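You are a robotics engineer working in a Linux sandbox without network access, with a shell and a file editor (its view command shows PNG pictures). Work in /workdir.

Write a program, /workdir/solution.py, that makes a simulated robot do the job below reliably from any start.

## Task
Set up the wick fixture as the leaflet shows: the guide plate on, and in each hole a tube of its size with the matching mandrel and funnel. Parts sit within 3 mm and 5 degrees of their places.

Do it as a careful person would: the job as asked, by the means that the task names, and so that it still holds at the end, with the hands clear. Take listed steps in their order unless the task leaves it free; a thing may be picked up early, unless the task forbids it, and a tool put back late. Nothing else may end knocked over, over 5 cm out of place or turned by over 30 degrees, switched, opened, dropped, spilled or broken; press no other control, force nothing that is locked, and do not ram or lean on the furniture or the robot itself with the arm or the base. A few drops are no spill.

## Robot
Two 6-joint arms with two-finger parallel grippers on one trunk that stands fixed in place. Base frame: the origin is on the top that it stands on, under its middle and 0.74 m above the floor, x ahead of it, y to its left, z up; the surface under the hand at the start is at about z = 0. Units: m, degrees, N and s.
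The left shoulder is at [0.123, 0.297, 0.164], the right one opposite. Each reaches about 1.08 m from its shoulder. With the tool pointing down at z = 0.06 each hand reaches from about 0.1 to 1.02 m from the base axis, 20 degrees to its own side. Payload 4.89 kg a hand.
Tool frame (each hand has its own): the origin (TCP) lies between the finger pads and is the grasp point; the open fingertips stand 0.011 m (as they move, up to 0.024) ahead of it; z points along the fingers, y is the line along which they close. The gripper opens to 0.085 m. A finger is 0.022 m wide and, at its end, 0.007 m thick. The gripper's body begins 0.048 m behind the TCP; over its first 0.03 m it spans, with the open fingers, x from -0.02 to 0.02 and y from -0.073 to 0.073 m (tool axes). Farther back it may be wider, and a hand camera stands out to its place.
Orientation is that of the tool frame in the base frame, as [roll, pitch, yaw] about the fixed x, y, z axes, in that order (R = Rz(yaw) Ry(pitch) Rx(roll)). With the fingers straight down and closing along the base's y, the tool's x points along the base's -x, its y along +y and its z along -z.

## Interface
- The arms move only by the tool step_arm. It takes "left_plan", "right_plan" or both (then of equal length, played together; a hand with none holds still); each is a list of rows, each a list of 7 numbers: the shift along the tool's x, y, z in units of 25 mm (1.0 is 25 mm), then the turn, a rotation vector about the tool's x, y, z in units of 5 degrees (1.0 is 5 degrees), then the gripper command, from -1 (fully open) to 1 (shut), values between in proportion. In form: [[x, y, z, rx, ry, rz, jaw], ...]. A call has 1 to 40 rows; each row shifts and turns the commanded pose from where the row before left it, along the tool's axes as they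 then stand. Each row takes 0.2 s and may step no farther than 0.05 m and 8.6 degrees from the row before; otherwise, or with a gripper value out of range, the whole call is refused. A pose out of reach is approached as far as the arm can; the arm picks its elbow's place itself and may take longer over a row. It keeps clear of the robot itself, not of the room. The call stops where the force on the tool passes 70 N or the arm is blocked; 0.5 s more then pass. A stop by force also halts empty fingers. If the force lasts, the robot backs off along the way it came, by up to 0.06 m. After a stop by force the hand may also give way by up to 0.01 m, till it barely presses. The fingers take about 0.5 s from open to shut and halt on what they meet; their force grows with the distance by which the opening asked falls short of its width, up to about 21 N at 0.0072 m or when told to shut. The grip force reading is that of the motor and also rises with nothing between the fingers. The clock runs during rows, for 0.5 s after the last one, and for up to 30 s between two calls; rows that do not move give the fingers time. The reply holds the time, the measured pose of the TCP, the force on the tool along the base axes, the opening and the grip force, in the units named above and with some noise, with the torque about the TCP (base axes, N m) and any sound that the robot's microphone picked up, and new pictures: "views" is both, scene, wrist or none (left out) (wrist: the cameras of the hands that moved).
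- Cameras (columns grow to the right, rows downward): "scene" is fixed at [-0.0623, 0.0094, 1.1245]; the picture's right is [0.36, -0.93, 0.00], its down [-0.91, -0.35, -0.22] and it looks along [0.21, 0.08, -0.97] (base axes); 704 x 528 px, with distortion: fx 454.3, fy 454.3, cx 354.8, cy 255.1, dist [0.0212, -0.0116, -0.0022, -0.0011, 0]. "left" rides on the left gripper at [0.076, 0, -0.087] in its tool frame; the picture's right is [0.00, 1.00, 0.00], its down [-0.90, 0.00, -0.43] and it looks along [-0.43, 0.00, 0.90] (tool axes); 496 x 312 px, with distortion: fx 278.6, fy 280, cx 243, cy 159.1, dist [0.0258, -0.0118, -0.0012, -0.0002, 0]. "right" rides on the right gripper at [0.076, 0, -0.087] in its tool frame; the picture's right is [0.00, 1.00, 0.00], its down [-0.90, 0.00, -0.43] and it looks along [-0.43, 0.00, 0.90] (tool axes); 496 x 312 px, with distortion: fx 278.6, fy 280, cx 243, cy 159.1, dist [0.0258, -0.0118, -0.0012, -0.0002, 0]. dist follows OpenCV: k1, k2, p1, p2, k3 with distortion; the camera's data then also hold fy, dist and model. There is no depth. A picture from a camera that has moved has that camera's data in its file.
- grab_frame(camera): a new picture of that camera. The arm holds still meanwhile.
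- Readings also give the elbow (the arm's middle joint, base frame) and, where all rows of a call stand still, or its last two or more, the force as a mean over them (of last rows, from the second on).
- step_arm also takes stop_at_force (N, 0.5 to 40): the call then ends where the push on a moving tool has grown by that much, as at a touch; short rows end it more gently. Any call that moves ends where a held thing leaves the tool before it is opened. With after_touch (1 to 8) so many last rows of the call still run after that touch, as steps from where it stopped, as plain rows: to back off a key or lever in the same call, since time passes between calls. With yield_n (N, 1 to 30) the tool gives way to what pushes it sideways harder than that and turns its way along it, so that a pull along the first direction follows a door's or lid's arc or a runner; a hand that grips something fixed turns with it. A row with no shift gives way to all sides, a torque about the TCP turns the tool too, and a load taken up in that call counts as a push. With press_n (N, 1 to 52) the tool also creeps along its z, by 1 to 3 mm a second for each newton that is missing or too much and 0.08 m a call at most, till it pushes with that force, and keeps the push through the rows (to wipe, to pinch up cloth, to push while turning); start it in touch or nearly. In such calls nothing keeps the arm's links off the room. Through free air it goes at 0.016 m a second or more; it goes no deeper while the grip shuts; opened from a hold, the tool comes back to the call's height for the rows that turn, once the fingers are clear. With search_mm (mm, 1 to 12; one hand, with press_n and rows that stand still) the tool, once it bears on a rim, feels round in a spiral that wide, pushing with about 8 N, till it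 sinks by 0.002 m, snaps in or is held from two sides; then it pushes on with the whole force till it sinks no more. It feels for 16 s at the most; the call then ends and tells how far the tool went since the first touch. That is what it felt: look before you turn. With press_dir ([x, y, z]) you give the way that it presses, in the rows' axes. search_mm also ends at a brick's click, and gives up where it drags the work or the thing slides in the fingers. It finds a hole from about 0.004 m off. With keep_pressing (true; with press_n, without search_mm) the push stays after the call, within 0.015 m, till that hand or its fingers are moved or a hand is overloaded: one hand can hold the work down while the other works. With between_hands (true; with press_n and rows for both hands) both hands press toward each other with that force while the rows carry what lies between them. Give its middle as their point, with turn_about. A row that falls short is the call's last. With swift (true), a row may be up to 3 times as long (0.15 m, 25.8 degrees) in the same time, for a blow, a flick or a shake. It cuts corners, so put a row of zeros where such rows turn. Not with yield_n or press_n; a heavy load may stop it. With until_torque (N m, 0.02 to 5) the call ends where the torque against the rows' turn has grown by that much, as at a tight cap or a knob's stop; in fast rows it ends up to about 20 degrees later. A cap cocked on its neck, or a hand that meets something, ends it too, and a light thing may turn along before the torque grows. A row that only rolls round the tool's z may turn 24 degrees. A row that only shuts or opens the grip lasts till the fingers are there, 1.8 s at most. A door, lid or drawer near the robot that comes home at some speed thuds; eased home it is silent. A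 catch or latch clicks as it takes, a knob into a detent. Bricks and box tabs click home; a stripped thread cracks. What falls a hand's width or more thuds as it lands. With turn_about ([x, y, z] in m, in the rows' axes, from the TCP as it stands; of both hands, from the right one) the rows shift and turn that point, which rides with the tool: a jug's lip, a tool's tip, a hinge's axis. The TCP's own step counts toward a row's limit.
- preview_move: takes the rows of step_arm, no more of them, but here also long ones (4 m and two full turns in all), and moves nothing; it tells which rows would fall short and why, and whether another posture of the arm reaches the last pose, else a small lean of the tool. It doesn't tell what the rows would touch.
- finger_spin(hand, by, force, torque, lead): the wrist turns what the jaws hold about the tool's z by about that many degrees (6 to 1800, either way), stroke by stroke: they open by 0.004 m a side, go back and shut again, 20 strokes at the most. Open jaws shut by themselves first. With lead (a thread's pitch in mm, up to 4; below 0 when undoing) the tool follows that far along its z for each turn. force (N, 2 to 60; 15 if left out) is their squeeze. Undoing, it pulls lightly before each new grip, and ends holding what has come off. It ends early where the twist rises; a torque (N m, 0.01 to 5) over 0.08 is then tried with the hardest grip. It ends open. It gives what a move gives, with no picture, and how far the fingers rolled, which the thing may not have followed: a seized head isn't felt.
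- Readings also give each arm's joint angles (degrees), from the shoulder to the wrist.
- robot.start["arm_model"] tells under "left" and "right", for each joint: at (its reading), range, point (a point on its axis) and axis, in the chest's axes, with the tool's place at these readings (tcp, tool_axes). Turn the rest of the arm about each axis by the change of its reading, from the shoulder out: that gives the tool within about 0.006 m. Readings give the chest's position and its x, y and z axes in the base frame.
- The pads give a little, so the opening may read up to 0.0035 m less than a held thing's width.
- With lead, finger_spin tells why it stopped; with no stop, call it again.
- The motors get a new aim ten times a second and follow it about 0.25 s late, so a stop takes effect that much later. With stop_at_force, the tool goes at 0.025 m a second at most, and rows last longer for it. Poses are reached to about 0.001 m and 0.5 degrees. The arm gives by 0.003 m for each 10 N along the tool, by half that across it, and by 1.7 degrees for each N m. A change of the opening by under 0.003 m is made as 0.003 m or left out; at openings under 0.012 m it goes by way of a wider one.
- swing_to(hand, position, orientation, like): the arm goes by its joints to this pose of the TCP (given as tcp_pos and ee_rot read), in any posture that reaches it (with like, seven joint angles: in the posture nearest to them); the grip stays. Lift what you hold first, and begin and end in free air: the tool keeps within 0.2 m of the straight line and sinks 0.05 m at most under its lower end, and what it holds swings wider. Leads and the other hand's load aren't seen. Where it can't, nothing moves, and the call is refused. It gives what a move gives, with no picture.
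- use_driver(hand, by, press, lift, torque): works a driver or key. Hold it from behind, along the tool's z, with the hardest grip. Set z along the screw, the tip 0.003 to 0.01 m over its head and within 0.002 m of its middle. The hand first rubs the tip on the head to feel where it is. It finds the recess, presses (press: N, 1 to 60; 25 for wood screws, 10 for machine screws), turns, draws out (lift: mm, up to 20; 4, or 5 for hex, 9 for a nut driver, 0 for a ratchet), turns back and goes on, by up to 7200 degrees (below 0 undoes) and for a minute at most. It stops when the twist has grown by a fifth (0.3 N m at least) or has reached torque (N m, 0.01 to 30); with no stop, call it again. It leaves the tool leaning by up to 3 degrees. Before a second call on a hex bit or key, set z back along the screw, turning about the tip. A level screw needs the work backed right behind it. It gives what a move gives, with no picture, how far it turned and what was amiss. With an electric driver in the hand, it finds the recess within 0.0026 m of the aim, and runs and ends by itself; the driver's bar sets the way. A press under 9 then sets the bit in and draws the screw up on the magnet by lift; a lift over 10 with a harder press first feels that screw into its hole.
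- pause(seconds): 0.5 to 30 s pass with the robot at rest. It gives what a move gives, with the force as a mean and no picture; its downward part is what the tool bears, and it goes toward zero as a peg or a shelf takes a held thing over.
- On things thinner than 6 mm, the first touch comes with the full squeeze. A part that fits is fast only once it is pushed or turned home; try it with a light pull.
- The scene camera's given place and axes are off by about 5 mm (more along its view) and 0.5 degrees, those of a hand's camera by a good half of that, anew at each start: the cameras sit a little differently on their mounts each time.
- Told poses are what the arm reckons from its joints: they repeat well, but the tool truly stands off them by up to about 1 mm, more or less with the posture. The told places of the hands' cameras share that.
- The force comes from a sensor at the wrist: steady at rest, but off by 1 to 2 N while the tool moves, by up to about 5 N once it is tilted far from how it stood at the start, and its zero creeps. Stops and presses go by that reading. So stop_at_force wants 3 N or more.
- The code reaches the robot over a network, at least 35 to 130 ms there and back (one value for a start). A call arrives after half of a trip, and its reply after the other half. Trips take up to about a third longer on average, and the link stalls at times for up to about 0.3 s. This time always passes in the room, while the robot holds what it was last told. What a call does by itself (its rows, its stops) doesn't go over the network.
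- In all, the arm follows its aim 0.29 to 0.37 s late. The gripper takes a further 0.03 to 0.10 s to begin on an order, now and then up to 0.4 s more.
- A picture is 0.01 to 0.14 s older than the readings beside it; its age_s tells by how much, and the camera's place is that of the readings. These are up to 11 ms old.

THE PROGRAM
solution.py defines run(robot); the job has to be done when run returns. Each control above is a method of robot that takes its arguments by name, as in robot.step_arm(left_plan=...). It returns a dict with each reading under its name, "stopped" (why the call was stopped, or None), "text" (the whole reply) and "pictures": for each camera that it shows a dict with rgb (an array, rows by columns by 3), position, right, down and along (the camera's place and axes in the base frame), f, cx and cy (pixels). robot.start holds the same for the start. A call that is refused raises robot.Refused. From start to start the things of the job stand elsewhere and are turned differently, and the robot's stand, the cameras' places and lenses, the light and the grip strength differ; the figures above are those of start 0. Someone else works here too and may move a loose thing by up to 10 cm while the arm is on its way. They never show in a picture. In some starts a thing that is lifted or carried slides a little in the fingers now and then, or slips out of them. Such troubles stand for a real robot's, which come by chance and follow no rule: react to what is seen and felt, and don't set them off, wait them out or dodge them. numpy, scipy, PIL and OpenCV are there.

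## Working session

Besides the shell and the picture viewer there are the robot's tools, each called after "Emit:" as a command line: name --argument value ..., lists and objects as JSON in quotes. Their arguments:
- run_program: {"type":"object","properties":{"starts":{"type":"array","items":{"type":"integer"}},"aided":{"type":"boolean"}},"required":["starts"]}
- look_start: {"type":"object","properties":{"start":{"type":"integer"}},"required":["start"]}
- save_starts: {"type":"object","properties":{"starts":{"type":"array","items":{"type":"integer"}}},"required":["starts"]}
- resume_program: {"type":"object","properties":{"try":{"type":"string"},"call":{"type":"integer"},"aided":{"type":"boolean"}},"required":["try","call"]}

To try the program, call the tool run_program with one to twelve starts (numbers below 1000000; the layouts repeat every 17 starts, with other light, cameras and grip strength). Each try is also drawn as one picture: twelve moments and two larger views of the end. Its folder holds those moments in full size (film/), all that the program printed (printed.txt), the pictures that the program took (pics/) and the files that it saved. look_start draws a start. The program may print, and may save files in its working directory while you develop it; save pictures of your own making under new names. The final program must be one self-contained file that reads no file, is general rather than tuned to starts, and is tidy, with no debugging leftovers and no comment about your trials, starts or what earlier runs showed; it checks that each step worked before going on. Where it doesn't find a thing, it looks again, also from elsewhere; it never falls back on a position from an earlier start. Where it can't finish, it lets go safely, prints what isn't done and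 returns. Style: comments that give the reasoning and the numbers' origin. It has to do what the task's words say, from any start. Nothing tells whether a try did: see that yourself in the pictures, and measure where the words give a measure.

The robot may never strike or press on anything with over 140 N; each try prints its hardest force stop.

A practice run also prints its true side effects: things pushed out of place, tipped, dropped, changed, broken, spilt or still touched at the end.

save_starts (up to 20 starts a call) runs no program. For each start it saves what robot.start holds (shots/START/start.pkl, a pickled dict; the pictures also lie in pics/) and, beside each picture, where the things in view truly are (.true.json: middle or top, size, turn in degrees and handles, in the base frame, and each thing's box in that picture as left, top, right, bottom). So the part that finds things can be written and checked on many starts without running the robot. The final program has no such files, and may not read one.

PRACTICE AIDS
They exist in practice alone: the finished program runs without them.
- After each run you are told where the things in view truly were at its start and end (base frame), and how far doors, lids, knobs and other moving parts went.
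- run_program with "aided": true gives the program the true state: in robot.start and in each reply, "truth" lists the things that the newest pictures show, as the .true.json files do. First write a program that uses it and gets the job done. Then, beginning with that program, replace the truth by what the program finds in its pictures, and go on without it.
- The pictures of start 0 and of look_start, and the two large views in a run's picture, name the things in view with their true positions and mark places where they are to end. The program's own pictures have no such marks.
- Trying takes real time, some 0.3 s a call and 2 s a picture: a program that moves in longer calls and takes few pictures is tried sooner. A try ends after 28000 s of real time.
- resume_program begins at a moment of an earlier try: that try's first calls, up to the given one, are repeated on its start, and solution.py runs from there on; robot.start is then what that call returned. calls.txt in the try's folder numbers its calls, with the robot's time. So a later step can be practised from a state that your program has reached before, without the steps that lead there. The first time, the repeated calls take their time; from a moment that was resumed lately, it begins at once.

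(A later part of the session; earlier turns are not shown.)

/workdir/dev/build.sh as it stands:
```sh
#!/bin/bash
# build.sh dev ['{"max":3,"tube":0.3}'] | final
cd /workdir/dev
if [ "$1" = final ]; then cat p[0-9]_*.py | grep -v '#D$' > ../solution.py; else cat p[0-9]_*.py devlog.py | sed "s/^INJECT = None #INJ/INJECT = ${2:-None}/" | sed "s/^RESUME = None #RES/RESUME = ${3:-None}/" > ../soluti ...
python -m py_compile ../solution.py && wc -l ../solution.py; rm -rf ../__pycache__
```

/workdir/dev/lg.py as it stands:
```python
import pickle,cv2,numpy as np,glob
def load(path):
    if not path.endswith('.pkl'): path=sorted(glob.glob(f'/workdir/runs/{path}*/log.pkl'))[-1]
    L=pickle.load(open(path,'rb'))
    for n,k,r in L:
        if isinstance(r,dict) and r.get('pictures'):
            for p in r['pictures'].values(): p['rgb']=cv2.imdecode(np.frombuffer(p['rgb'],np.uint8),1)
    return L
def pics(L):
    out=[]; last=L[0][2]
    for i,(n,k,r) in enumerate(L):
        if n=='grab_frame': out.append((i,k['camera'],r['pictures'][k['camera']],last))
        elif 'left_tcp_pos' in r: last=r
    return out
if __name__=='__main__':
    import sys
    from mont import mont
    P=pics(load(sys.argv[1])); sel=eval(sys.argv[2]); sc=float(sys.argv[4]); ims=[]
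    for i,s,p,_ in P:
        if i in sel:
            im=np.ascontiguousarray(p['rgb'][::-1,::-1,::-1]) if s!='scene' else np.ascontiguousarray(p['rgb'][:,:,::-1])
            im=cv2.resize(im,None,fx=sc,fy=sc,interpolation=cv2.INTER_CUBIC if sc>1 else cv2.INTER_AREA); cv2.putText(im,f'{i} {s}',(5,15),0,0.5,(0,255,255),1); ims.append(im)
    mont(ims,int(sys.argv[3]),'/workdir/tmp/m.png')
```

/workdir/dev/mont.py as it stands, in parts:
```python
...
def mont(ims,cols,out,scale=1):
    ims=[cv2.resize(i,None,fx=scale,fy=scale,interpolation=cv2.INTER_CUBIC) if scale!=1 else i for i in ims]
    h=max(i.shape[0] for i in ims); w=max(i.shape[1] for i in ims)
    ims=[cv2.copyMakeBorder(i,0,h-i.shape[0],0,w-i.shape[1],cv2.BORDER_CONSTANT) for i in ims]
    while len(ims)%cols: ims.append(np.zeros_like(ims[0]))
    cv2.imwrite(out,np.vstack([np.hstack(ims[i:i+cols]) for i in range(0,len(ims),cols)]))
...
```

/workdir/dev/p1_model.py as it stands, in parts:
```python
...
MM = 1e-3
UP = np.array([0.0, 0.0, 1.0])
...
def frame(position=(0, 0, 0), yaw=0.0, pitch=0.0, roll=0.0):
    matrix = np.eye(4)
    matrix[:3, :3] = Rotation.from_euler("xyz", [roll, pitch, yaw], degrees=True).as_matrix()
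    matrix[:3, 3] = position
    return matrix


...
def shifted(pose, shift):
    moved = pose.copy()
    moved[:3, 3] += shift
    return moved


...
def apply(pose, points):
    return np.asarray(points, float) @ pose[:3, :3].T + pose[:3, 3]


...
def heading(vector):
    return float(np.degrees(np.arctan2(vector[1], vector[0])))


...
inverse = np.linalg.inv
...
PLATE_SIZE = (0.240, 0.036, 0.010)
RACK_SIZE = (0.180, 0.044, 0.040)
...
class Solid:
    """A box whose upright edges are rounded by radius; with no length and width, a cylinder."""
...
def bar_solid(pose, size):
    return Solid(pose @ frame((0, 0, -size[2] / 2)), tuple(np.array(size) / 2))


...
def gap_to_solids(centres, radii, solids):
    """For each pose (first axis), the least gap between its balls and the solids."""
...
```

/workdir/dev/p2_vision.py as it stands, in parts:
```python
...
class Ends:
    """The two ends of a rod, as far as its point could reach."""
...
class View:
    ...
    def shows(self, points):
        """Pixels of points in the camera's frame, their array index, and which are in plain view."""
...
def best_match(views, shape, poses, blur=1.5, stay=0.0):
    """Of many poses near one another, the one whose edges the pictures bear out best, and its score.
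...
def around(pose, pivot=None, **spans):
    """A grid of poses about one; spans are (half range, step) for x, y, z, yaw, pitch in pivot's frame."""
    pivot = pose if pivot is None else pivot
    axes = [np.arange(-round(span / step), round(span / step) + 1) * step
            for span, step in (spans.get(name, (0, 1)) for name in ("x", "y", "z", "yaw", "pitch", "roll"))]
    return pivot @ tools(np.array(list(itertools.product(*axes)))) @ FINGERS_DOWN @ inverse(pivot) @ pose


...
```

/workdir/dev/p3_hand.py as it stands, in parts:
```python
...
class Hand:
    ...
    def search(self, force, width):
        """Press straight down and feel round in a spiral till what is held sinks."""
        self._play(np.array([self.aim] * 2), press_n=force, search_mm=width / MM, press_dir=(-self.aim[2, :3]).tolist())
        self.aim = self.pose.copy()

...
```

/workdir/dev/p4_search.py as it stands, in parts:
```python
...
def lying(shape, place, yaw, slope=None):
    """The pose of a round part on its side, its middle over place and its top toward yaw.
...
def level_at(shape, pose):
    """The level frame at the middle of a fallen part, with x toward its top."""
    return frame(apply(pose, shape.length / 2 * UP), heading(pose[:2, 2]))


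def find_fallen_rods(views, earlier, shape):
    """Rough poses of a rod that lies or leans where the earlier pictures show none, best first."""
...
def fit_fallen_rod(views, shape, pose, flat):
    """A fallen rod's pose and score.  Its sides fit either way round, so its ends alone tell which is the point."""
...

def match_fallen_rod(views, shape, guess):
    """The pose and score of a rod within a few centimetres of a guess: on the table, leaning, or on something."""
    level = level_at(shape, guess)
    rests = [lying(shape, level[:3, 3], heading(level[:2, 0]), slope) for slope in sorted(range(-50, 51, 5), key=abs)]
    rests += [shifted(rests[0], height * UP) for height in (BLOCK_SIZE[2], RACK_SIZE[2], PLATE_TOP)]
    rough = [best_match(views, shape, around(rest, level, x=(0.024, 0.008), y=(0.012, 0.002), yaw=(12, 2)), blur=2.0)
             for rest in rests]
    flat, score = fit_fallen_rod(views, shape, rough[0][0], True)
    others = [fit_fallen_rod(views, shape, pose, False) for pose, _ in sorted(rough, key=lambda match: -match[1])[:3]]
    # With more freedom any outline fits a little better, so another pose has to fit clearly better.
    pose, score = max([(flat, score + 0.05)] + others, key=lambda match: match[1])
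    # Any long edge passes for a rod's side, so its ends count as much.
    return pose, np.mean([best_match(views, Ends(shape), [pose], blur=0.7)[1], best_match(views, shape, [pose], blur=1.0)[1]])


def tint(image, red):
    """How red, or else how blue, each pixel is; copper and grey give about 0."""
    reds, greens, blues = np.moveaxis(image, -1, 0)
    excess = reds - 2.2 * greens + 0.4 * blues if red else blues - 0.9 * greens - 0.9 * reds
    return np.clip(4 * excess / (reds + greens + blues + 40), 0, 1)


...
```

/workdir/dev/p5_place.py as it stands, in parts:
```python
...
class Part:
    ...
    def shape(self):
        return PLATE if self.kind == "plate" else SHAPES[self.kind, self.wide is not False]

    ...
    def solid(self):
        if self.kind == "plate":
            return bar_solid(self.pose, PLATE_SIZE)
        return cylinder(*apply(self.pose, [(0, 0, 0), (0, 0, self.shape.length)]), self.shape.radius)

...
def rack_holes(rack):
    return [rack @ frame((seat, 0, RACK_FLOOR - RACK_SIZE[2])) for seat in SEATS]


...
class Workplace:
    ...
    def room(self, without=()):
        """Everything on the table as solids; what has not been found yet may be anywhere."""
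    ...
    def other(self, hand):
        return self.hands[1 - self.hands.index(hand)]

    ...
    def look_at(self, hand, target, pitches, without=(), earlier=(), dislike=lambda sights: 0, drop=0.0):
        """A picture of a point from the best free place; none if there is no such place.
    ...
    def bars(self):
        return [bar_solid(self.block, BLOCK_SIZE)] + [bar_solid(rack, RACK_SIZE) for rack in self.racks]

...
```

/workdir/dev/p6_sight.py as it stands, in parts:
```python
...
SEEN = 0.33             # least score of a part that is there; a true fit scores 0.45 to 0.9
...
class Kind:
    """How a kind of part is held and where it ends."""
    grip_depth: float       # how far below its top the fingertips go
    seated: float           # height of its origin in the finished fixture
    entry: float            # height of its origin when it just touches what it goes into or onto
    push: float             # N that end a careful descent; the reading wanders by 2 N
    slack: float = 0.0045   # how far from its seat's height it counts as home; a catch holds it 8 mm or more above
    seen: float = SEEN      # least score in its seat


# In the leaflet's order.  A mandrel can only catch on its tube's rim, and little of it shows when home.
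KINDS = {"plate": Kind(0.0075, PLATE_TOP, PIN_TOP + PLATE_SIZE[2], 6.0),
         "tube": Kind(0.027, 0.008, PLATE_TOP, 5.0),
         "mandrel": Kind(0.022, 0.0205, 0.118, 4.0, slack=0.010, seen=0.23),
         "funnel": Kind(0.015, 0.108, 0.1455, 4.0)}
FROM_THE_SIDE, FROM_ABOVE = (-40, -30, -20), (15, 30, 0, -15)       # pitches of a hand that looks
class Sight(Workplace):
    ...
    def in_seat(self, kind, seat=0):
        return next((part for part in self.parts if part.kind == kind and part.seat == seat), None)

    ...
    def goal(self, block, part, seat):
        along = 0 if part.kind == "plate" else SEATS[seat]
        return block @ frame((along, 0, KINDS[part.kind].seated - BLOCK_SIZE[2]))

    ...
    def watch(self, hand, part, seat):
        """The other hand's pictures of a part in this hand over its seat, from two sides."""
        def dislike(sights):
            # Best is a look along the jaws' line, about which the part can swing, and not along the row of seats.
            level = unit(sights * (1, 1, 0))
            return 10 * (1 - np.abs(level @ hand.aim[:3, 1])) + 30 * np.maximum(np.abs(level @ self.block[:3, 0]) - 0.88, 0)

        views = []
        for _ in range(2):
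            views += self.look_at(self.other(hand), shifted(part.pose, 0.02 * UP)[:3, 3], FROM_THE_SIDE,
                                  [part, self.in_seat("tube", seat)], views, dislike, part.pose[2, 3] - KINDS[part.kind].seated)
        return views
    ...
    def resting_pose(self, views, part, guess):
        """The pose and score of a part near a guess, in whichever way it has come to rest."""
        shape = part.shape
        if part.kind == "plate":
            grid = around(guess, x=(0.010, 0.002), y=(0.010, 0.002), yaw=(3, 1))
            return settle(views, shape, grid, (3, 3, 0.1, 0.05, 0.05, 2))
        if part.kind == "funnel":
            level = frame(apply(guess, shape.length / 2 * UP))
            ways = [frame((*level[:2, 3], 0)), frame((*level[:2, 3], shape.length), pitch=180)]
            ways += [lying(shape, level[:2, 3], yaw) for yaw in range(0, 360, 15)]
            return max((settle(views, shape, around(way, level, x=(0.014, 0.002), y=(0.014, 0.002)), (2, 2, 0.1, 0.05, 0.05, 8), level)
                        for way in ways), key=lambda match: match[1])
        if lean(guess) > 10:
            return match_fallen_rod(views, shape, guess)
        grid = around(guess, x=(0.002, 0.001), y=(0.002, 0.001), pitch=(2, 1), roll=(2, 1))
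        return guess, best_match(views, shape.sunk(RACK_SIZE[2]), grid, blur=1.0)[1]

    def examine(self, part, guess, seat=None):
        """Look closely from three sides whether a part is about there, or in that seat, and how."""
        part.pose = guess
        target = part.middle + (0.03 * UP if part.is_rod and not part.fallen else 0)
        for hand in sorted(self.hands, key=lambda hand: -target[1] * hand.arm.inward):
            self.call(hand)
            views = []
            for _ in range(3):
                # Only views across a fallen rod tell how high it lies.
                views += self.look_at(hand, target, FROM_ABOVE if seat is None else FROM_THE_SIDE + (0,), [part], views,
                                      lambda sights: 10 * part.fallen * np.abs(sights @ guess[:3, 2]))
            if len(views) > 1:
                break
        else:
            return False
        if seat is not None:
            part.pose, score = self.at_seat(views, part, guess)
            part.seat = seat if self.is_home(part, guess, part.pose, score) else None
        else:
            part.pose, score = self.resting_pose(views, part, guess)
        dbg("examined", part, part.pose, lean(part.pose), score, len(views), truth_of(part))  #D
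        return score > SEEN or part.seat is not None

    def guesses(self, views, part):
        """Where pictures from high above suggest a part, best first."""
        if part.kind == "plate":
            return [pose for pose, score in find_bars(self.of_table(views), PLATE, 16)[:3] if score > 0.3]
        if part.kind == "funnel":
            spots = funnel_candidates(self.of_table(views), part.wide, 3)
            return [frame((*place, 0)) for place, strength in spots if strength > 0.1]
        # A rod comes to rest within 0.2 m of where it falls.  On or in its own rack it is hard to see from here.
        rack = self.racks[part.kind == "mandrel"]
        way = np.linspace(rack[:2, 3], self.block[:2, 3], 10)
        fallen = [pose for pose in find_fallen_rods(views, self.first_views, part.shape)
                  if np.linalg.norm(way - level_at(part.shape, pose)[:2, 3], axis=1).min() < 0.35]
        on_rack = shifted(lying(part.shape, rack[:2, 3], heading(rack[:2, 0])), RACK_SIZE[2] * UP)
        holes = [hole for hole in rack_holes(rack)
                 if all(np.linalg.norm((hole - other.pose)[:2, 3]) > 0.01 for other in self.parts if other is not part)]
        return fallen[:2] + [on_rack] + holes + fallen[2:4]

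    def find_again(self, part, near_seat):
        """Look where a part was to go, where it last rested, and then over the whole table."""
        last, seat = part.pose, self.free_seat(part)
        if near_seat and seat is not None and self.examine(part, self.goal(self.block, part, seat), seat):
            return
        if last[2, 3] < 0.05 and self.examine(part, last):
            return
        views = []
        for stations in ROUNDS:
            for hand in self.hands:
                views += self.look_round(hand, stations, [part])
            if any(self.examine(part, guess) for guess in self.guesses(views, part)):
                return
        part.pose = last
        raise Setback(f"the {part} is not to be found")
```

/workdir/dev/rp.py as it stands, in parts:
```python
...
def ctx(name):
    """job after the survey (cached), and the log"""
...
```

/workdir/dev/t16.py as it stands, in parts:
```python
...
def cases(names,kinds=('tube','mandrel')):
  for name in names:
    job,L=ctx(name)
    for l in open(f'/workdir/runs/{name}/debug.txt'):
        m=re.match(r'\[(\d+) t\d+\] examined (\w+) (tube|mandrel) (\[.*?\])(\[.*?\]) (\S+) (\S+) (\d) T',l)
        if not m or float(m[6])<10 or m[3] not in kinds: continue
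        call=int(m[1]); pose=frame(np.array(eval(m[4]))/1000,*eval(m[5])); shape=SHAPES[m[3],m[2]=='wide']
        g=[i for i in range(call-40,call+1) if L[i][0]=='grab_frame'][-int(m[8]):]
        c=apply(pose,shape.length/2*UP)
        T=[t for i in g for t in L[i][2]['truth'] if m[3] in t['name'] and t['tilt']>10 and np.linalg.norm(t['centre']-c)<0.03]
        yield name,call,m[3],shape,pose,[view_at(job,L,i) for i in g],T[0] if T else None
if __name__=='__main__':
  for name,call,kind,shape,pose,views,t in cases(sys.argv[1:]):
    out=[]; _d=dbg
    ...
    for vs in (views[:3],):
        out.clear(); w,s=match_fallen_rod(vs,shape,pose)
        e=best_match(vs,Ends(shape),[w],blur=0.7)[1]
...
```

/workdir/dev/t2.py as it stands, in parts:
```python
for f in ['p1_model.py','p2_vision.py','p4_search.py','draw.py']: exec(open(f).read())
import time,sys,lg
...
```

```bash
cd /workdir/dev; for r in 029 030 031; do echo == $r; grep -hE "examined|SETBACK|plan|check|fallen|roll|no way" ../runs/$r*/debug.txt | cut -c1-170 | head -40; done
```

```text
== 029
[11 t931] examined narrow mandrel [400.0,-178.5,5.0][90.0,-0.0,0.0] 0 0.0205 3 T[thin [-2.0,-45.5,-0.5] tilt 2 yaw -90.0]
[40 t956]    fallen [358.0,163.6,43.3][83.5,0.0,0.0] 0.4216
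[40 t956]    fallen [361.0,218.0,43.3][91.5,0.0,0.0] 0.389
[40 t956]    fallen [362.0,109.7,75.3][89.0,0.0,0.0] 0.3822
[40 t956]    fallen [322.0,131.0,43.3][90.0,0.0,0.0] 0.348
[40 t956]    fallen [322.0,209.0,43.3][91.5,0.0,0.0] 0.3056
[40 t956]    fallen [362.0,272.0,43.3][90.0,0.0,0.0] 0.2287
[40 t956]    fallen [298.0,302.0,75.3][163.0,0.0,0.0] 0.2095
[51 t982] examined narrow mandrel [342.3,249.0,-2.6][-91.1,89.7,-1.0] 89.74 0.2289 3 T[thick [-57.8,228.5,-70.3] tilt 0 yaw -90.0]
[60 t999] examined narrow mandrel [348.1,315.7,3.4][89.1,89.9,-179.9] 90.12 0.2059 3 T[thick [-53.1,295.3,-64.7] tilt 0 yaw -90.0]
[71 t1025] examined narrow mandrel [385.1,-30.4,43.6][95.2,88.9,180.0] 91.1 0.3812 3 T[thin [0.8,0.3,-1.6] tilt 90 yaw -175.0]
[71 t1025] roll out left -0.003014 [378.4,-34.4,70.8][5.2,0.0,180.0] [-0.008,-0.0007,-0.0]
[78 t1048] SETBACK narrow mandrel no hand can take the narrow mandrel where it is T[thin [0.8,1.0,-0.6] tilt 90 yaw -175.0]
[91 t1074] examined narrow mandrel [381.9,-29.5,39.0][-104.4,90.0,-19.1] 89.98 0.3636 3 T[thin [1.1,2.2,-4.0] tilt 90 yaw -175.0]
[91 t1074] roll out left -0.001722 [378.5,-72.7,66.3][4.8,0.0,180.0] [-0.008,-0.0007,-0.0]
[98 t1097] SETBACK narrow mandrel no hand can take the narrow mandrel where it is T[thin [1.1,0.9,-4.0] tilt 90 yaw -175.0]
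[110 t1122] examined narrow mandrel [378.3,-29.3,39.4][-84.9,89.9,0.4] 89.86 0.3397 3 T[thin [1.3,1.4,-3.5] tilt 90 yaw -175.0]
[110 t1122] roll out left 0.001471 [374.8,-72.5,66.8][4.6,0.0,180.0] [-0.008,-0.0006,-0.0]
[117 t1145] SETBACK narrow mandrel no hand can take the narrow mandrel where it is T[thin [0.3,2.1,-3.5] tilt 90 yaw 4.0]
[130 t1171] examined narrow mandrel [374.5,-29.8,38.0][-85.3,87.3,-0.0] 87.29 0.3683 3 T[thin [0.6,2.0,-2.1] tilt 90 yaw 5.0]
[130 t1171] roll out left 0.00134 [375.0,-72.6,67.3][4.7,0.0,180.0] [-0.0159,-0.0013,-0.0]
[137 t1195] SETBACK narrow mandrel no hand can take the narrow mandrel where it is T[thick [-30.3,-6.6,-27.1] tilt 3 yaw -90.0]
[149 t1222] examined narrow mandrel [353.4,-33.8,3.4][92.4,89.9,-179.8] 90.07 0.2434 3 T[thin [2.8,0.7,-0.7] tilt 90 yaw 180.0]
[178 t1255]    fallen [358.0,163.6,43.3][83.5,0.0,0.0] 0.4224
[178 t1255]    fallen [359.0,218.0,43.3][88.5,0.0,0.0] 0.4028
[178 t1255]    fallen [359.0,100.9,21.3][89.5,0.0,0.0] 0.3746
[178 t1255]    fallen [356.0,-94.1,3.3][92.0,0.0,0.0] 0.3236
[178 t1255]    fallen [318.0,194.0,21.3][91.5,0.0,0.0] 0.2898
[178 t1255]    fallen [318.0,134.6,21.3][85.0,0.0,0.0] 0.2894
[178 t1255]    fallen [720.1,640.9,3.3][21.0,0.0,0.0] 0.2755
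[178 t1255]    fallen [362.0,271.7,43.3][89.0,0.0,0.0] 0.2403
[178 t1255]    fallen [677.6,610.6,75.3][29.5,0.0,0.0] 0.2357
[178 t1255]    fallen [654.5,678.0,3.3][123.0,0.0,0.0] 0.2348
[178 t1255]    fallen [297.8,301.0,75.3][164.5,0.0,0.0] 0.2102
[178 t1255]    fallen [318.0,239.0,21.3][88.5,0.0,0.0] 0.204
[178 t1255]    fallen [702.0,700.9,3.3][97.0,0.0,0.0] 0.1597
[189 t1282] examined narrow mandrel [349.1,228.2,3.4][86.2,89.9,179.7] 90.07 0.1743 3 T[thick [-56.8,208.9,-64.7] tilt 2 yaw -90.0]
[198 t1303] examined narrow mandrel [368.0,133.3,3.3][-93.3,90.0,180.0] 90.02 0.1324 3 T[thick [-30.5,238.7,-64.7] tilt 2 yaw -90.0]
[209 t1326] examined narrow mandrel [414.3,-9.1,-4.3][89.8,89.9,179.7] 90.05 0.1178 3 T[thin [61.4,25.4,-8.3] tilt 90 yaw 180.0]
[218 t1343] examined narrow mandrel [400.0,-178.5,5.0][90.0,-0.0,0.0] 0 0.02209 3 T[thin [-2.0,-45.5,-0.5] tilt 2 yaw -90.0]
== 030
[11 t896] examined narrow tube [299.1,368.6,5.0][90.0,-0.0,0.0] 0 0.0375 3 T[narrow [4.1,98.6,15.0] tilt 90 yaw 175.0]
[37 t920]    fallen [242.0,32.0,5.0][90.0,0.0,0.0] 0.4233
[37 t920]    fallen [262.0,80.0,45.0][87.0,0.0,0.0] 0.4024
[37 t920]    fallen [293.0,269.2,45.0][84.0,0.0,0.0] 0.3527
[37 t920]    fallen [247.0,-52.0,45.0][90.0,0.0,0.0] 0.3459
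[37 t920]    fallen [633.1,-316.7,5.0][97.0,0.0,0.0] 0.2923
[37 t920]    fallen [690.6,-316.9,45.0][153.0,0.0,0.0] 0.2761
[37 t920]    fallen [262.0,-13.0,45.0][90.0,0.0,0.0] 0.2021
[37 t920]    fallen [250.0,134.0,77.0][93.5,0.0,0.0] 0.1722
[49 t944] examined narrow tube [254.6,100.8,4.9][89.9,89.9,180.0] 90.1 0.2555 3 T[wide [14.6,-41.2,-58.2] tilt 2 yaw 40.0]
[58 t966] examined narrow tube [267.8,94.8,5.1][91.8,90.0,-177.7] 90 0.3308 3 T[narrow [27.3,42.8,-57.9] tilt 0 yaw -75.0]
[58 t966] roll out left -0.004949 [270.3,42.2,34.1][179.5,0.0,-180.0] [0.016,-0.0001,0.0]
[63 t980] SETBACK narrow tube no hand can take the narrow tube where it is T[narrow [35.3,41.8,-57.9] tilt 0 yaw -75.0]
[74 t1000] check narrow tube [-0.4,2.6,12.5][0.0,-0.3,-0.3] 0.1613 T[wide [-3.2,-44.2,12.6] tilt 1 yaw 40.0]
[74 t1000] examined narrow tube [237.1,43.0,20.6][89.9,-0.3,-0.3] 0.4231 0.1613 3 T[wide [-3.2,-44.2,12.6] tilt 1 yaw 40.0]
[83 t1018] examined narrow tube [272.1,104.1,10.1][90.9,88.3,180.0] 91.73 0.2798 3 T[wide [33.0,-37.8,-54.5] tilt 1 yaw 40.0]
[110 t1046]    fallen [241.0,32.0,5.0][90.0,0.0,0.0] 0.4481
[110 t1046]    fallen [258.0,-16.0,23.0][90.0,0.0,0.0] 0.3747
[110 t1046]    fallen [610.0,-313.1,5.0][91.0,0.0,0.0] 0.3721
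[110 t1046]    fallen [262.0,77.0,45.0][87.0,0.0,0.0] 0.3215
[110 t1046]    fallen [690.6,-316.9,45.0][154.0,0.0,0.0] 0.2874
[110 t1046]    fallen [291.0,278.0,23.0][87.0,0.0,0.0] 0.2479
[110 t1046]    fallen [265.0,-61.1,5.0][91.0,0.0,0.0] 0.2457
[110 t1046]    fallen [253.0,133.9,77.0][88.0,0.0,0.0] 0.176
[121 t1070] examined narrow tube [254.8,-12.6,5.0][-90.4,89.9,179.8] 90.06 0.2674 3 T[narrow [15.0,44.4,-58.1] tilt 0 yaw -75.0]
[132 t1096] examined narrow tube [266.4,64.4,14.6][91.9,88.1,-179.8] 91.88 0.3132 3 T[narrow [28.1,11.5,-50.2] tilt 0 yaw -75.0]
[143 t1121] examined narrow tube [301.3,326.1,47.4][83.9,89.6,180.0] 90.42 0.5475 3 T[narrow [0.4,1.4,2.0] tilt 90 yaw 175.0]
[143 t1121] roll out left 0.01204 [302.6,273.0,76.0][173.9,0.0,180.0] [-0.0358,0.0038,-0.0]
[148 t1140] SETBACK narrow tube no hand can take the narrow tube where it is T[narrow [33.5,-1.7,42.0] tilt 90 yaw -7.0]
[160 t1161] examined narrow tube [273.6,251.9,41.5][-119.8,89.9,150.5] 90.06 0.2513 3 T[narrow [43.9,29.9,36.5] tilt 90 yaw 175.0]
[186 t1189]    fallen [229.0,275.0,5.0][84.5,0.0,0.0] 0.5515
[186 t1189]    fallen [241.0,32.0,5.0][90.0,0.0,0.0] 0.4302
[186 t1189]    fallen [262.0,80.0,45.0][87.0,0.0,0.0] 0.408
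[186 t1189]    fallen [258.0,-16.0,23.0][90.0,0.0,0.0] 0.3825
[186 t1189]    fallen [611.0,-313.1,5.0][91.0,0.0,0.0] 0.3727
[186 t1189]    fallen [248.0,313.9,77.0][84.5,0.0,0.0] 0.3274
[186 t1189]    fallen [694.9,-317.2,45.0][154.0,0.0,0.0] 0.3019
[186 t1189]    fallen [258.0,-66.7,77.0][100.0,0.0,0.0] 0.2435
[186 t1189]    fallen [251.0,134.1,77.0][91.0,0.0,0.0] 0.1839
[197 t1215] examined narrow tube [235.5,332.2,5.2][-94.5,90.0,0.7] 89.98 0.5589 3 T[narrow [0.6,0.4,0.2] tilt 90 yaw 175.0]
== 031
[2 t1292]    no way right 0 False
[3 t1292]    no way right 0.25 False
[5 t1296] SETBACK narrow funnel the right arm was held up on its way
[5 t1296] plan narrow funnel right 11.4 [0.1973,-0.2563,0.0254] [-45.0,-45.0,-0.0] None
[9 t1304] plan narrow funnel right 11.41 [0.1986,-0.2519,0.0254] [-46.0048,-45.0,-0.0] None
[41 t1351] check narrow funnel [-0.2,0.4,0.9][0.0,0.0,0.0] 0.8307 T[narrow [-0.4,1.1,1.0] tilt 0 yaw 144.0]
```

```bash
cd /workdir/dev; python lg.py 029_start34 "[65,68,71,143,146,149]" 3 0.9
```

```text
(no output)
```

View /workdir/tmp/m.png

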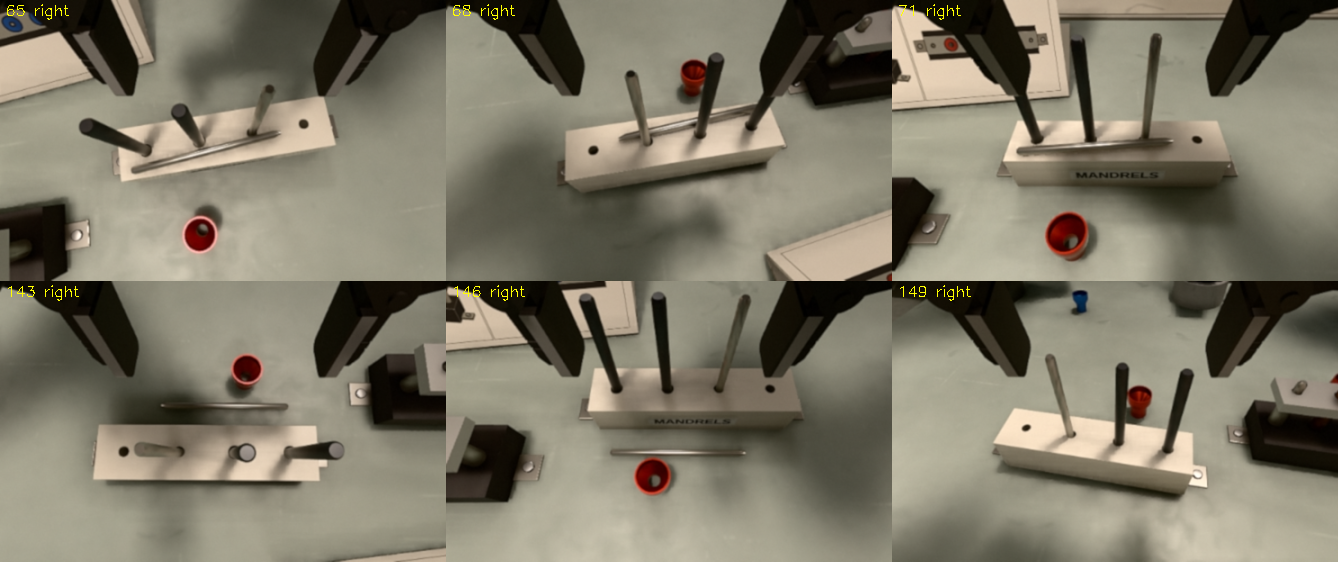

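```bash
cd /workdir/dev; python - <<'E'
def sub(f,a,b,n=1):
    s=open(f).read(); assert s.count(a)>=1,(f,a); open(f,'w').write(s.replace(a,b) if n==0 else s.replace(a,b,n))
s=open('p4_search.py').read()
a=s.index('def match_fallen_rod'); b=s.index('def tint')
s=s[:a]+'''def match_fallen_rod(views, shape, guess, bars):
    """The pose and score of a rod within a few centimetres of a guess: on the table, on a bar, or leaning."""
    level = level_at(shape, guess)
    cores = [Solid(bar.pose, tuple(np.subtract(bar.half, 2 * MM))) for bar in bars]

    def best_of(rests, count, flat):
        rough = [best_match(views, shape, around(rest, level, x=(0.024, 0.008), y=(0.012, 0.002), yaw=(12, 2)), blur=2.0)
                 for rest in rests]
        fits = [fit_fallen_rod(views, shape, pose, flat) for pose, _ in sorted(rough, key=lambda match: -match[1])[:count]]
        # With more freedom any outline fits a little better, so a leaning pose has to fit clearly better.
        return [(pose, score + 0.05 * flat) for pose, score in fits
                if gap_to_solids(apply(pose, np.linspace(0, shape.length, 12)[:, None] * UP)[None], MM, cores)[0] > 0]

    floors = [0] + [bar.pose[2, 3] + bar.half[2] for bar in bars
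                    if (np.abs(inverse(bar.pose) @ level)[:2, 3] < np.add(bar.half[:2], 0.015)).all()]
    rests = [lying(shape, level[:3, 3], heading(level[:2, 0]), slope) for slope in range(-50, 51, 5)]
    matches = best_of([shifted(rests[10], floor * UP) for floor in floors], 3, True) + best_of(rests, 3, False)
    if not matches:
        return guess, 0.0
    pose, _ = max(matches, key=lambda match: match[1])
    # Any long edge passes for a rod's side, so its ends count as much.
    return pose, (best_match(views, Ends(shape), [pose], blur=0.7)[1] + best_match(views, shape, [pose], blur=1.0)[1]) / 2


'''+s[b:]
open('p4_search.py','w').write(s)
f='p6_sight.py'
sub(f,'match_fallen_rod(views, shape, guess)','match_fallen_rod(views, shape, guess, self.bars() + [self.in_seat("plate").solid()])')
sub(f,'''        for hand in sorted(self.hands, key=lambda hand: -target[1] * hand.arm.inward):
''','''
        def dislike(sights):
            # Nothing should stand in the way, and only views across a fallen rod tell how high it lies.
            lines = target - sights[:, None] * np.linspace(0.015, 0.10, 10)[:, None]
            blocked = gap_to_solids(lines, 0.005, self.room([part])) < 0
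            return 20 * blocked * (seat is None) + 10 * part.fallen * np.abs(sights @ guess[:3, 2])

        for hand in sorted(self.hands, key=lambda hand: -target[1] * hand.arm.inward):
''')
sub(f,'''                # Only views across a fallen rod tell how high it lies.
                views += self.look_at(hand, target, FROM_ABOVE if seat is None else FROM_THE_SIDE + (0,), [part], views,
                                      lambda sights: 10 * part.fallen * np.abs(sights @ guess[:3, 2]))
''','''                pitches = FROM_ABOVE if seat is None else FROM_THE_SIDE + (0,)
                views += self.look_at(hand, target, pitches, [part], views, dislike)
''')
s=open(f).read()
a=s.index('        # A rod comes to rest within'); b=s.index('    def find_again')
s=s[:a]+'''        rack = self.racks[part.kind == "mandrel"]
        apart, at_fixture = [], []
        for pose in find_fallen_rods(views, self.first_views, part.shape):
            level = level_at(part.shape, pose)
            # A rod rolls some 0.2 m from where it falls.  The plate's edges are new too, so they pass for one.
            if np.linalg.norm(np.linspace(rack, self.block, 10)[:, :2, 3] - level[:2, 3], axis=1).min() < 0.35:
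                (at_fixture if (np.abs(inverse(self.block) @ level)[:2, 3] < (0.14, 0.035)).all() else apart).append(pose)
        # On or in its own rack it is hard to tell from the other rods at this distance.
        on_rack = shifted(lying(part.shape, rack[:2, 3], heading(rack[:2, 0])), RACK_SIZE[2] * UP)
        holes = [hole for hole in rack_holes(rack)
                 if all(np.linalg.norm((hole - other.pose)[:2, 3]) > 0.01 for other in self.parts if other is not part)]
        return apart[:2] + [on_rack] + holes + at_fixture[:3]

'''+s[b:]
open(f,'w').write(s)
sub('t16.py','yield name,call','yield job,name,call')
sub('t16.py','for name,call,kind','for job,name,call,kind')
sub('t16.py','match_fallen_rod(vs,shape,pose)',"match_fallen_rod(vs,shape,pose,job.bars()+[bar_solid(job.goal(job.block,Part('plate',None,None),0),PLATE_SIZE)])")
sub('t16.py','job,L=ctx(name)','job,_=ctx({"029":"024_start34","030":"024_start36"}.get(name[:3],name)); L=lg.load(name)')
sub('t16.py','range(call-40,','range(max(call-40,0),')
E
(python t16.py 024_start33 029_start34 | head -22 > /workdir/tmp/a.txt & python t16.py 030_start36 024_start34 | head -24 > /workdir/tmp/b.txt; wait); cat /workdir/tmp/a.txt /workdir/tmp/b.txt | cut -c1-110
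```

```text
33 239 tub TRUE  | flat[0.51, 0.25] s0.61 e0.51 turn0 err1
33 413 man TRUE  | flat[0.09, 0.13] s0.45 e0.34 turn0 err1
33 447 man TRUE  | flat[0.14, 0.36] s0.46 e0.36 turn179 err1
34 51 man false  | flat[-0.11, -0.15] s0.18 e-0.05 turn0
34 60 man false  | flat[-0.04, -0.05] s0.15 e-0.07 turn179
34 71 man TRUE  | flat[0.16, 0.21] s0.31 e0.21 turn180 err1
34 91 man TRUE  | flat[0.23, 0.23] s0.34 e0.23 turn0 err1
34 110 man TRUE  | flat[0.12, 0.13] s0.26 e0.13 turn180 err3
34 130 man TRUE  | flat[0.17, 0.17] s0.31 e0.17 turn0 err2
34 149 man TRUE  | flat[0.21, 0.19] s0.30 e0.21 turn3 err1
34 189 man false  | flat[-0.1, -0.07] s0.15 e-0.08 turn3
34 198 man false  | flat[0.02, 0.02] s0.16 e0.02 turn177
34 209 man false  | flat[0.08, -0.09] s0.22 e0.22 turn174
34 229 man false  | flat[0.04, 0.01] s0.22 e0.05 turn6
34 240 man TRUE  | flat[0.24, 0.16] s0.29 e0.24 turn0 err1
34 291 man false  | flat[0.03, 0.01] s0.16 e0.03 turn0
34 300 man false  | flat[0.05, 0.08] s0.20 e0.07 turn4
34 311 man false  | flat[0.03, 0.07] s0.14 e0.07 turn176
34 331 man false  | flat[0.09, 0.07] s0.21 e0.09 turn0
34 340 man false  | flat[0.09, 0.03] s0.14 e0.01 turn180
34 351 man TRUE  | flat[0.15, 0.18] s0.29 e0.18 turn178 err1
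34 390 man false  | flat[-0.03, -0.05] s0.19 e0.15 turn5
36 49 tub false  | flat[0.16, 0.16] s0.32 e0.16 turn0
36 58 tub false  | flat[0.18, 0.08] s0.27 e0.29 turn169
36 83 tub false  | flat[0.06, 0.0] s0.19 e0.06 turn2
36 121 tub false  | flat[0.16, 0.13] s0.31 e0.16 turn1
36 132 tub false  | flat[-0.14, -0.08] s0.21 e0.16 turn178
36 143 tub TRUE  | flat[0.42, 0.27] s0.51 e0.42 turn0 err1
36 160 tub false  | flat[0.11, 0.12] s0.28 e0.23 turn10
36 197 tub TRUE  | flat[0.49, 0.24] s0.57 e0.49 turn0 err1
36 220 tub TRUE  | flat[0.41, 0.21] s0.52 e0.41 turn0 err1
36 240 tub TRUE  | flat[0.48, 0.25] s0.57 e0.48 turn0 err1
34 254 tub TRUE  | flat[0.62, 0.3] s0.69 e0.62 turn0 err1
34 275 tub TRUE  | flat[0.61, 0.28] s0.68 e0.61 turn0 err1
34 296 tub TRUE  | flat[0.58, 0.28] s0.67 e0.58 turn0 err1
34 318 tub TRUE  | flat[0.59, 0.25] s0.68 e0.59 turn0 err1
34 352 tub TRUE  | flat[0.6, 0.24] s0.68 e0.60 turn0 err1
34 469 tub TRUE  | flat[0.3, 0.19] s0.44 e0.30 turn0 err1
34 500 tub TRUE  | flat[0.38, 0.24] s0.51 e0.38 turn0 err1
34 534 tub TRUE  | flat[0.33, 0.25] s0.46 e0.33 turn0 err1
34 635 man false  | flat[-0.01, 0.0] s0.24 e0.14 turn0
34 666 man false  | flat[-0.04, -0.05] s0.19 e-0.02 turn1
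34 697 man false  | flat[-0.08, -0.08] s0.23 e0.04 turn0
34 726 man false  | flat[-0.05, -0.05] s0.25 e0.06 turn180
34 755 man false  | flat[-0.05, -0.05] s0.25 e0.07 turn0
34 786 man false  | flat[-0.04, -0.05] s0.26 e0.07 turn180Traceback (most recent call last):
  File "/workdir/dev/t16.py", line 24, in <module>
    dbg=_d; print(name[-2:],call,kind[:3],'TRUE' if t else 'false',r,flush=True)
            ~~~~~^^^^^^^^^^^^^^^^^^^^^^^^^^^^^^^^^^^^^^^^^^^^^^^^^^^^^^^^^^^^^^^
BrokenPipeError: [Errno 32] Broken pipe
Exception ignored on flushing sys.stdout:
BrokenPipeError: [Errno 32] Broken pipe
Traceback (most recent call last):
  File "/workdir/dev/t16.py", line 24, in <module>
    dbg=_d; print(name[-2:],call,kind[:3],'TRUE' if t else 'false',r,flush=True)
            ~~~~~^^^^^^^^^^^^^^^^^^^^^^^^^^^^^^^^^^^^^^^^^^^^^^^^^^^^^^^^^^^^^^^
BrokenPipeError: [Errno 32] Broken pipe
Exception ignored on flushing sys.stdout:
BrokenPipeError: [Errno 32] Broken pipe
```

```bash
cd /workdir/dev; cat > t23.py <<'E'
exec(open('/workdir/dev/t16.py').read().split("\nif __na"+"me__")[0])
ims=[]
for job,name,call,kind,shape,pose,views,t in cases(['024_start33','024_start35','029_start34'],('mandrel',)):
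    if not t or call>360 and name[:3]=='029': continue
    QUIET[0]=True
    w,s=match_fallen_rod(views,shape,pose,job.bars()); r=[]
    for vs in (views[:3],views[3:]):
        if not vs: continue
        ways=[best_match(vs,Ends(shape),around(p,z=(0.003,0.0005)),blur=0.7)[1] for p in (w,w@frame(shape.length*UP,roll=180))]
        r.append(np.round(ways,2).tolist())
    print(name,call,r,round(heading(w[:2,2])))
    if call in (447,439,91,240):
        for v in (views[0],views[1],views[-1]):
            for e in apply(w,[(0,0,0.003),(0,0,shape.length-.003)]):
                p,_,sh=v.shows(apply(inverse(v.camera),e[None])); x,y=np.clip(p[0].astype(int),0,(495,311))
                im=np.pad(v.image,((16,16),(16,16),(0,0)))[y:y+32,x:x+32].astype(np.uint8)[::-1,::-1,::-1]
                ims.append(cv2.resize(im,None,fx=5,fy=5,interpolation=cv2.INTER_CUBIC))
mont(ims,6,'/workdir/tmp/m.png')
E
python t23.py
```

```text
024_start33 413 [[0.34, 0.1], [0.26, 0.13]] 91
024_start33 447 [[0.35, 0.16], [0.26, 0.09]] 134
024_start35 439 [[0.46, 0.17], [0.3, 0.12]] 93
024_start35 462 [[0.45, 0.22], [0.42, 0.17]] 93
024_start35 489 [[0.41, 0.25], [0.41, 0.17]] 94
024_start35 516 [[0.27, 0.15], [0.3, 0.05]] 96
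024_start35 543 [[0.46, 0.27], [0.32, 0.18]] 93
024_start35 569 [[0.44, 0.23], [0.37, 0.13]] 94
024_start35 597 [[0.37, 0.23], [0.39, 0.17]] 94
029_start34 71 [[0.22, 0.22]] 95
029_start34 91 [[0.24, 0.23]] -85
029_start34 110 [[0.13, 0.11]] 95
029_start34 130 [[0.17, 0.15]] -85
029_start34 149 [[0.21, 0.2]] -90
029_start34 240 [[0.24, 0.17]] 90
029_start34 351 [[0.19, 0.18]] -91
```

View /workdir/tmp/m.png

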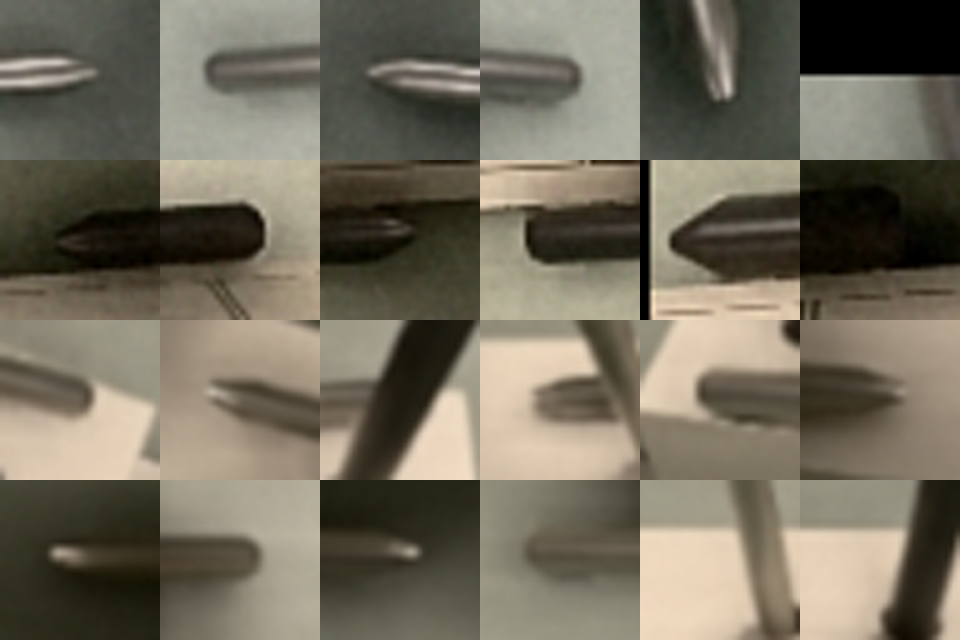

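```bash
cd /workdir/dev; python - <<'E'
def sub(f,a,b,n=1):
    s=open(f).read(); assert s.count(a)>=1,(f,a); open(f,'w').write(s.replace(a,b) if n==0 else s.replace(a,b,n))
f='p6_sight.py'
sub(f,'''        return score > SEEN or part.seat is not None
''','''        # Away from its seat a part has more ways to be mistaken.
        return score > KINDS[part.kind].seen + 0.04 * (seat is None)
''')
sub(f,"    seen: float = SEEN      # least score in its seat\n","    seen: float = SEEN      # least score at rest\n")
sub(f,"A mandrel can only catch on its tube's rim, and little of it shows when home.","A mandrel can only catch on its tube's rim, and its thin, bright steel shows poorly.")
E
sed -n '/def examine/,/def guesses/p' p6_sight.py; ./build.sh dev None '("024_start34","mandrel",[],False,None)'
```

```text
    def examine(self, part, guess, seat=None):
        """Look closely from three sides whether a part is about there, or in that seat, and how."""
        part.pose = guess
        target = part.middle + (0.03 * UP if part.is_rod and not part.fallen else 0)

        def dislike(sights):
            # Nothing should stand in the way, and only views across a fallen rod tell how high it lies.
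            lines = target - sights[:, None] * np.linspace(0.015, 0.10, 10)[:, None]
            blocked = gap_to_solids(lines, 0.005, self.room([part])) < 0
            return 20 * blocked * (seat is None) + 10 * part.fallen * np.abs(sights @ guess[:3, 2])

        for hand in sorted(self.hands, key=lambda hand: -target[1] * hand.arm.inward):
            self.call(hand)
            views = []
            for _ in range(3):
                pitches = FROM_ABOVE if seat is None else FROM_THE_SIDE + (0,)
                views += self.look_at(hand, target, pitches, [part], views, dislike)
            if len(views) > 1:
                break
        else:
            return False
        if seat is not None:
            part.pose, score = self.at_seat(views, part, guess)
            part.seat = seat if self.is_home(part, guess, part.pose, score) else None
        else:
            part.pose, score = self.resting_pose(views, part, guess)
        dbg("examined", part, part.pose, lean(part.pose), score, len(views), truth_of(part))  #D
        # Away from its seat a part has more ways to be mistaken.
        return score > KINDS[part.kind].seen + 0.04 * (seat is None)

    def guesses(self, views, part):
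2049 ../solution.py
```

```bash
cd /workdir/dev; python - <<'E'
def sub(f,a,b,n=1):
    s=open(f).read(); assert s.count(a)>=1,(f,a); open(f,'w').write(s.replace(a,b) if n==0 else s.replace(a,b,n))
f='p6_sight.py'
sub(f,'''        # Away from its seat a part has more ways to be mistaken.
        return score > KINDS[part.kind].seen + 0.04 * (seat is None)
''','''        # Anywhere but home, a part has more ways to be mistaken.
        return part.seat is not None or score > KINDS[part.kind].seen + 0.04
''')
E
grep -h "check.*mandrel" ../runs/0[12]*/debug.txt | python -c "
import sys,re
H=[];N=[]
for l in sys.stdin:
    m=re.search(r'mandrel \[(.*?)\]\[.*?\] (\S+) T(\[\w+ \[(.*?)\])?',l)
    if not m or not m[4]: continue
    e=eval(m[1]); t=eval(m[4])
    (H if max(map(abs,t))<8 else N).append((round(float(m[2]),2),e[2]))
print(len(H),sorted(H)[:12]); print(len(N),sorted(N)[::-1][:12])
"; ./build.sh dev None '("024_start34","mandrel",[],False,None)'
```

```text
157 [(0.29, -0.4), (0.32, 4.4), (0.34, 1.0), (0.34, 3.4), (0.35, 0.5), (0.36, -2.6), (0.37, -1.2), (0.37, -0.6), (0.37, 0.1), (0.38, -0.8), (0.38, 0.2), (0.38, 0.4)]
12 [(0.41, 13.3), (0.24, 11.8), (0.22, 12.3), (0.22, 11.3), (0.21, 12.0), (0.2, 12.6), (0.2, 12.0), (0.19, 11.9), (0.16, 11.8), (0.13, 14.4), (0.09, 10.3), (0.09, 8.7)]
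2049 ../solution.py
```

Emit:
resume_program --try "024_start34" --call 585 --aided true

```text
start 34: the program ran to its end; ended at 1368 s after 225 calls; force stops 0; side effects: none; picture: runs/032_start34/film.png
truly, at the start (base frame, m): guide plate middle [0.229, 0.442, 0.005], turned 104.0 degrees; wide copper tube middle [0.4, 0.473, 0.06], turned -90.0 degrees; thick mandrel middle [0.4, -0.042, 0.068], turned -90.0 degrees; wide funnel middle [0.26, 0.162, 0.016], turned 50.0 degrees; narrow copper tube middle [0.4, 0.517, 0.06], turned -90.0 degrees; thin mandrel middle [0.4, -0.134, 0.068], turned -90.0 degrees; narrow funnel middle [0.247, 0.22, 0.016], turned 139.0 degrees; narrow copper tube middle [0.4, 0.382, 0.06], turned -90.0 degrees; thin mandrel middle [0.401, -0.178, 0.068], turned -90.0 degrees; wide copper tube middle [0.4, 0.428, 0.06], turned -90.0 degrees; thick mandrel middle [0.4, -0.087, 0.068], turned -90.0 degrees; wide funnel middle [0.326, -0.076, 0.016], turned 112.0 degrees; wick leaflet middle [0.567, 0.169, 0.133], turned -83.0 degrees
truly, at the end (base frame, m): guide plate middle [0.34, 0.17, 0.067], turned -90.0 degrees; wide copper tube middle [0.34, 0.238, 0.063], turned 71.0 degrees; thick mandrel middle [0.4, -0.042, 0.068], turned -90.0 degrees; wide funnel middle [0.26, 0.162, 0.016], turned 50.0 degrees; narrow copper tube middle [0.34, 0.193, 0.063], turned 45.0 degrees; thin mandrel middle [0.402, -0.133, 0.068], turned -90.0 degrees; narrow funnel middle [0.247, 0.22, 0.016], turned 139.0 degrees; narrow copper tube middle [0.34, 0.148, 0.063], turned -134.0 degrees; thin mandrel middle [0.34, 0.148, 0.083], turned 110.0 degrees; narrow funnel middle [0.091, -0.213, 0.016], turned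 26.0 degrees; wide copper tube middle [0.34, 0.103, 0.063], turned 0.0 degrees; thick mandrel middle [0.402, -0.087, 0.068], turned -90.0 degrees; wide funnel middle [0.259, -0.009, 0.016], turned 113.0 degrees; wick leaflet middle [0.568, 0.169, 0.133], turned -83.0 degrees
narrow mandrel: no hand can take the narrow mandrel where it is
narrow mandrel: no hand can take the narrow mandrel where it is
narrow mandrel: no hand can take the narrow mandrel where it is
narrow mandrel: no hand can take the narrow mandrel where it is
calls 226 pics 51 sim 1367.6 cpu 63
```

```bash
cd /workdir/dev; grep -hE "examined|SETBACK|plan|check|roll|no way" ../runs/032*/debug.txt | cut -c1-170 | head -50
```

```text
[11 t932] examined narrow mandrel [400.0,-178.5,5.0][90.0,-0.0,0.0] 0 0.01952 3 T[thin [-2.0,-45.5,-0.5] tilt 2 yaw -90.0]
[51 t982] examined narrow mandrel [369.3,286.7,33.4][178.8,89.9,-0.2] 89.93 0.148 3 T[thick [-93.2,329.8,-34.5] tilt 0 yaw -90.0]
[60 t1002] examined narrow mandrel [425.9,489.1,3.4][-89.9,90.0,-0.1] 89.95 0.2185 3 T[thick [26.0,468.6,-64.6] tilt 0 yaw -90.0]
[71 t1024] examined narrow mandrel [395.3,-155.6,43.1][94.4,89.9,0.1] 89.87 0.3888 3 T[thin [0.6,-0.3,-0.7] tilt 90 yaw -175.0]
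[71 t1024] roll out left -0.004261 [381.6,-67.6,70.6][-175.7,0.0,-180.0] [-0.008,-0.0006,0.0]
[78 t1046] SETBACK narrow mandrel no hand can take the narrow mandrel where it is T[thin [0.6,-0.6,0.3] tilt 90 yaw -175.0]
[92 t1076] examined narrow mandrel [391.8,-155.8,43.4][-85.1,90.0,179.9] 90.04 0.3953 3 T[thin [0.5,-0.5,0.3] tilt 90 yaw -175.0]
[92 t1076] roll out left -0.0001072 [374.4,-35.1,70.6][4.9,0.0,180.0] [-0.008,-0.0007,0.0]
[100 t1103] SETBACK narrow mandrel no hand can take the narrow mandrel where it is T[thin [0.5,-0.8,0.3] tilt 90 yaw -175.0]
[114 t1132] examined narrow mandrel [389.7,-155.9,43.2][94.9,89.9,-0.0] 89.94 0.3242 3 T[thin [2.3,-0.7,0.2] tilt 90 yaw -175.0]
[114 t1132] roll out left 0.0009724 [375.7,-74.6,70.6][4.9,0.0,180.0] [-0.008,-0.0007,0.0]
[122 t1159] SETBACK narrow mandrel no hand can take the narrow mandrel where it is T[thin [2.3,-0.0,0.2] tilt 90 yaw 4.0]
[135 t1190] examined narrow mandrel [386.0,-156.6,43.0][94.9,89.8,0.0] 89.81 0.3045 3 T[thin [2.7,-0.3,0.2] tilt 90 yaw 5.0]
[135 t1190] roll out left 0.00366 [372.0,-75.2,70.6][4.9,0.0,180.0] [-0.008,-0.0007,0.0]
[142 t1215] SETBACK narrow mandrel no hand can take the narrow mandrel where it is T[thick [-25.3,-7.6,-24.8] tilt 2 yaw -90.0]
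[155 t1245] examined narrow mandrel [377.8,-200.0,43.1][91.7,89.9,-0.4] 89.86 0.13 3 T[thin [-26.6,-4.5,-24.8] tilt 2 yaw -90.0]
[193 t1302] examined narrow mandrel [343.6,-35.4,3.4][87.4,87.7,179.9] 92.26 0.3271 3 T[thin [0.8,0.2,-3.1] tilt 90 yaw -4.0]
[193 t1302] plan narrow mandrel right 17.65 [0.3383,-0.1537,0.027] [-92.5739,35.0,0.0] None
[197 t1315] plan narrow mandrel right 15.92 [0.3365,-0.1539,0.027] [-93.4161,35.0,0.0] None
[221 t1359] check narrow mandrel [2.1,0.1,3.1][-0.0,0.1,-0.1] 0.3052 T[thin [0.4,1.5,3.1] tilt 180 yaw 110.0]
```

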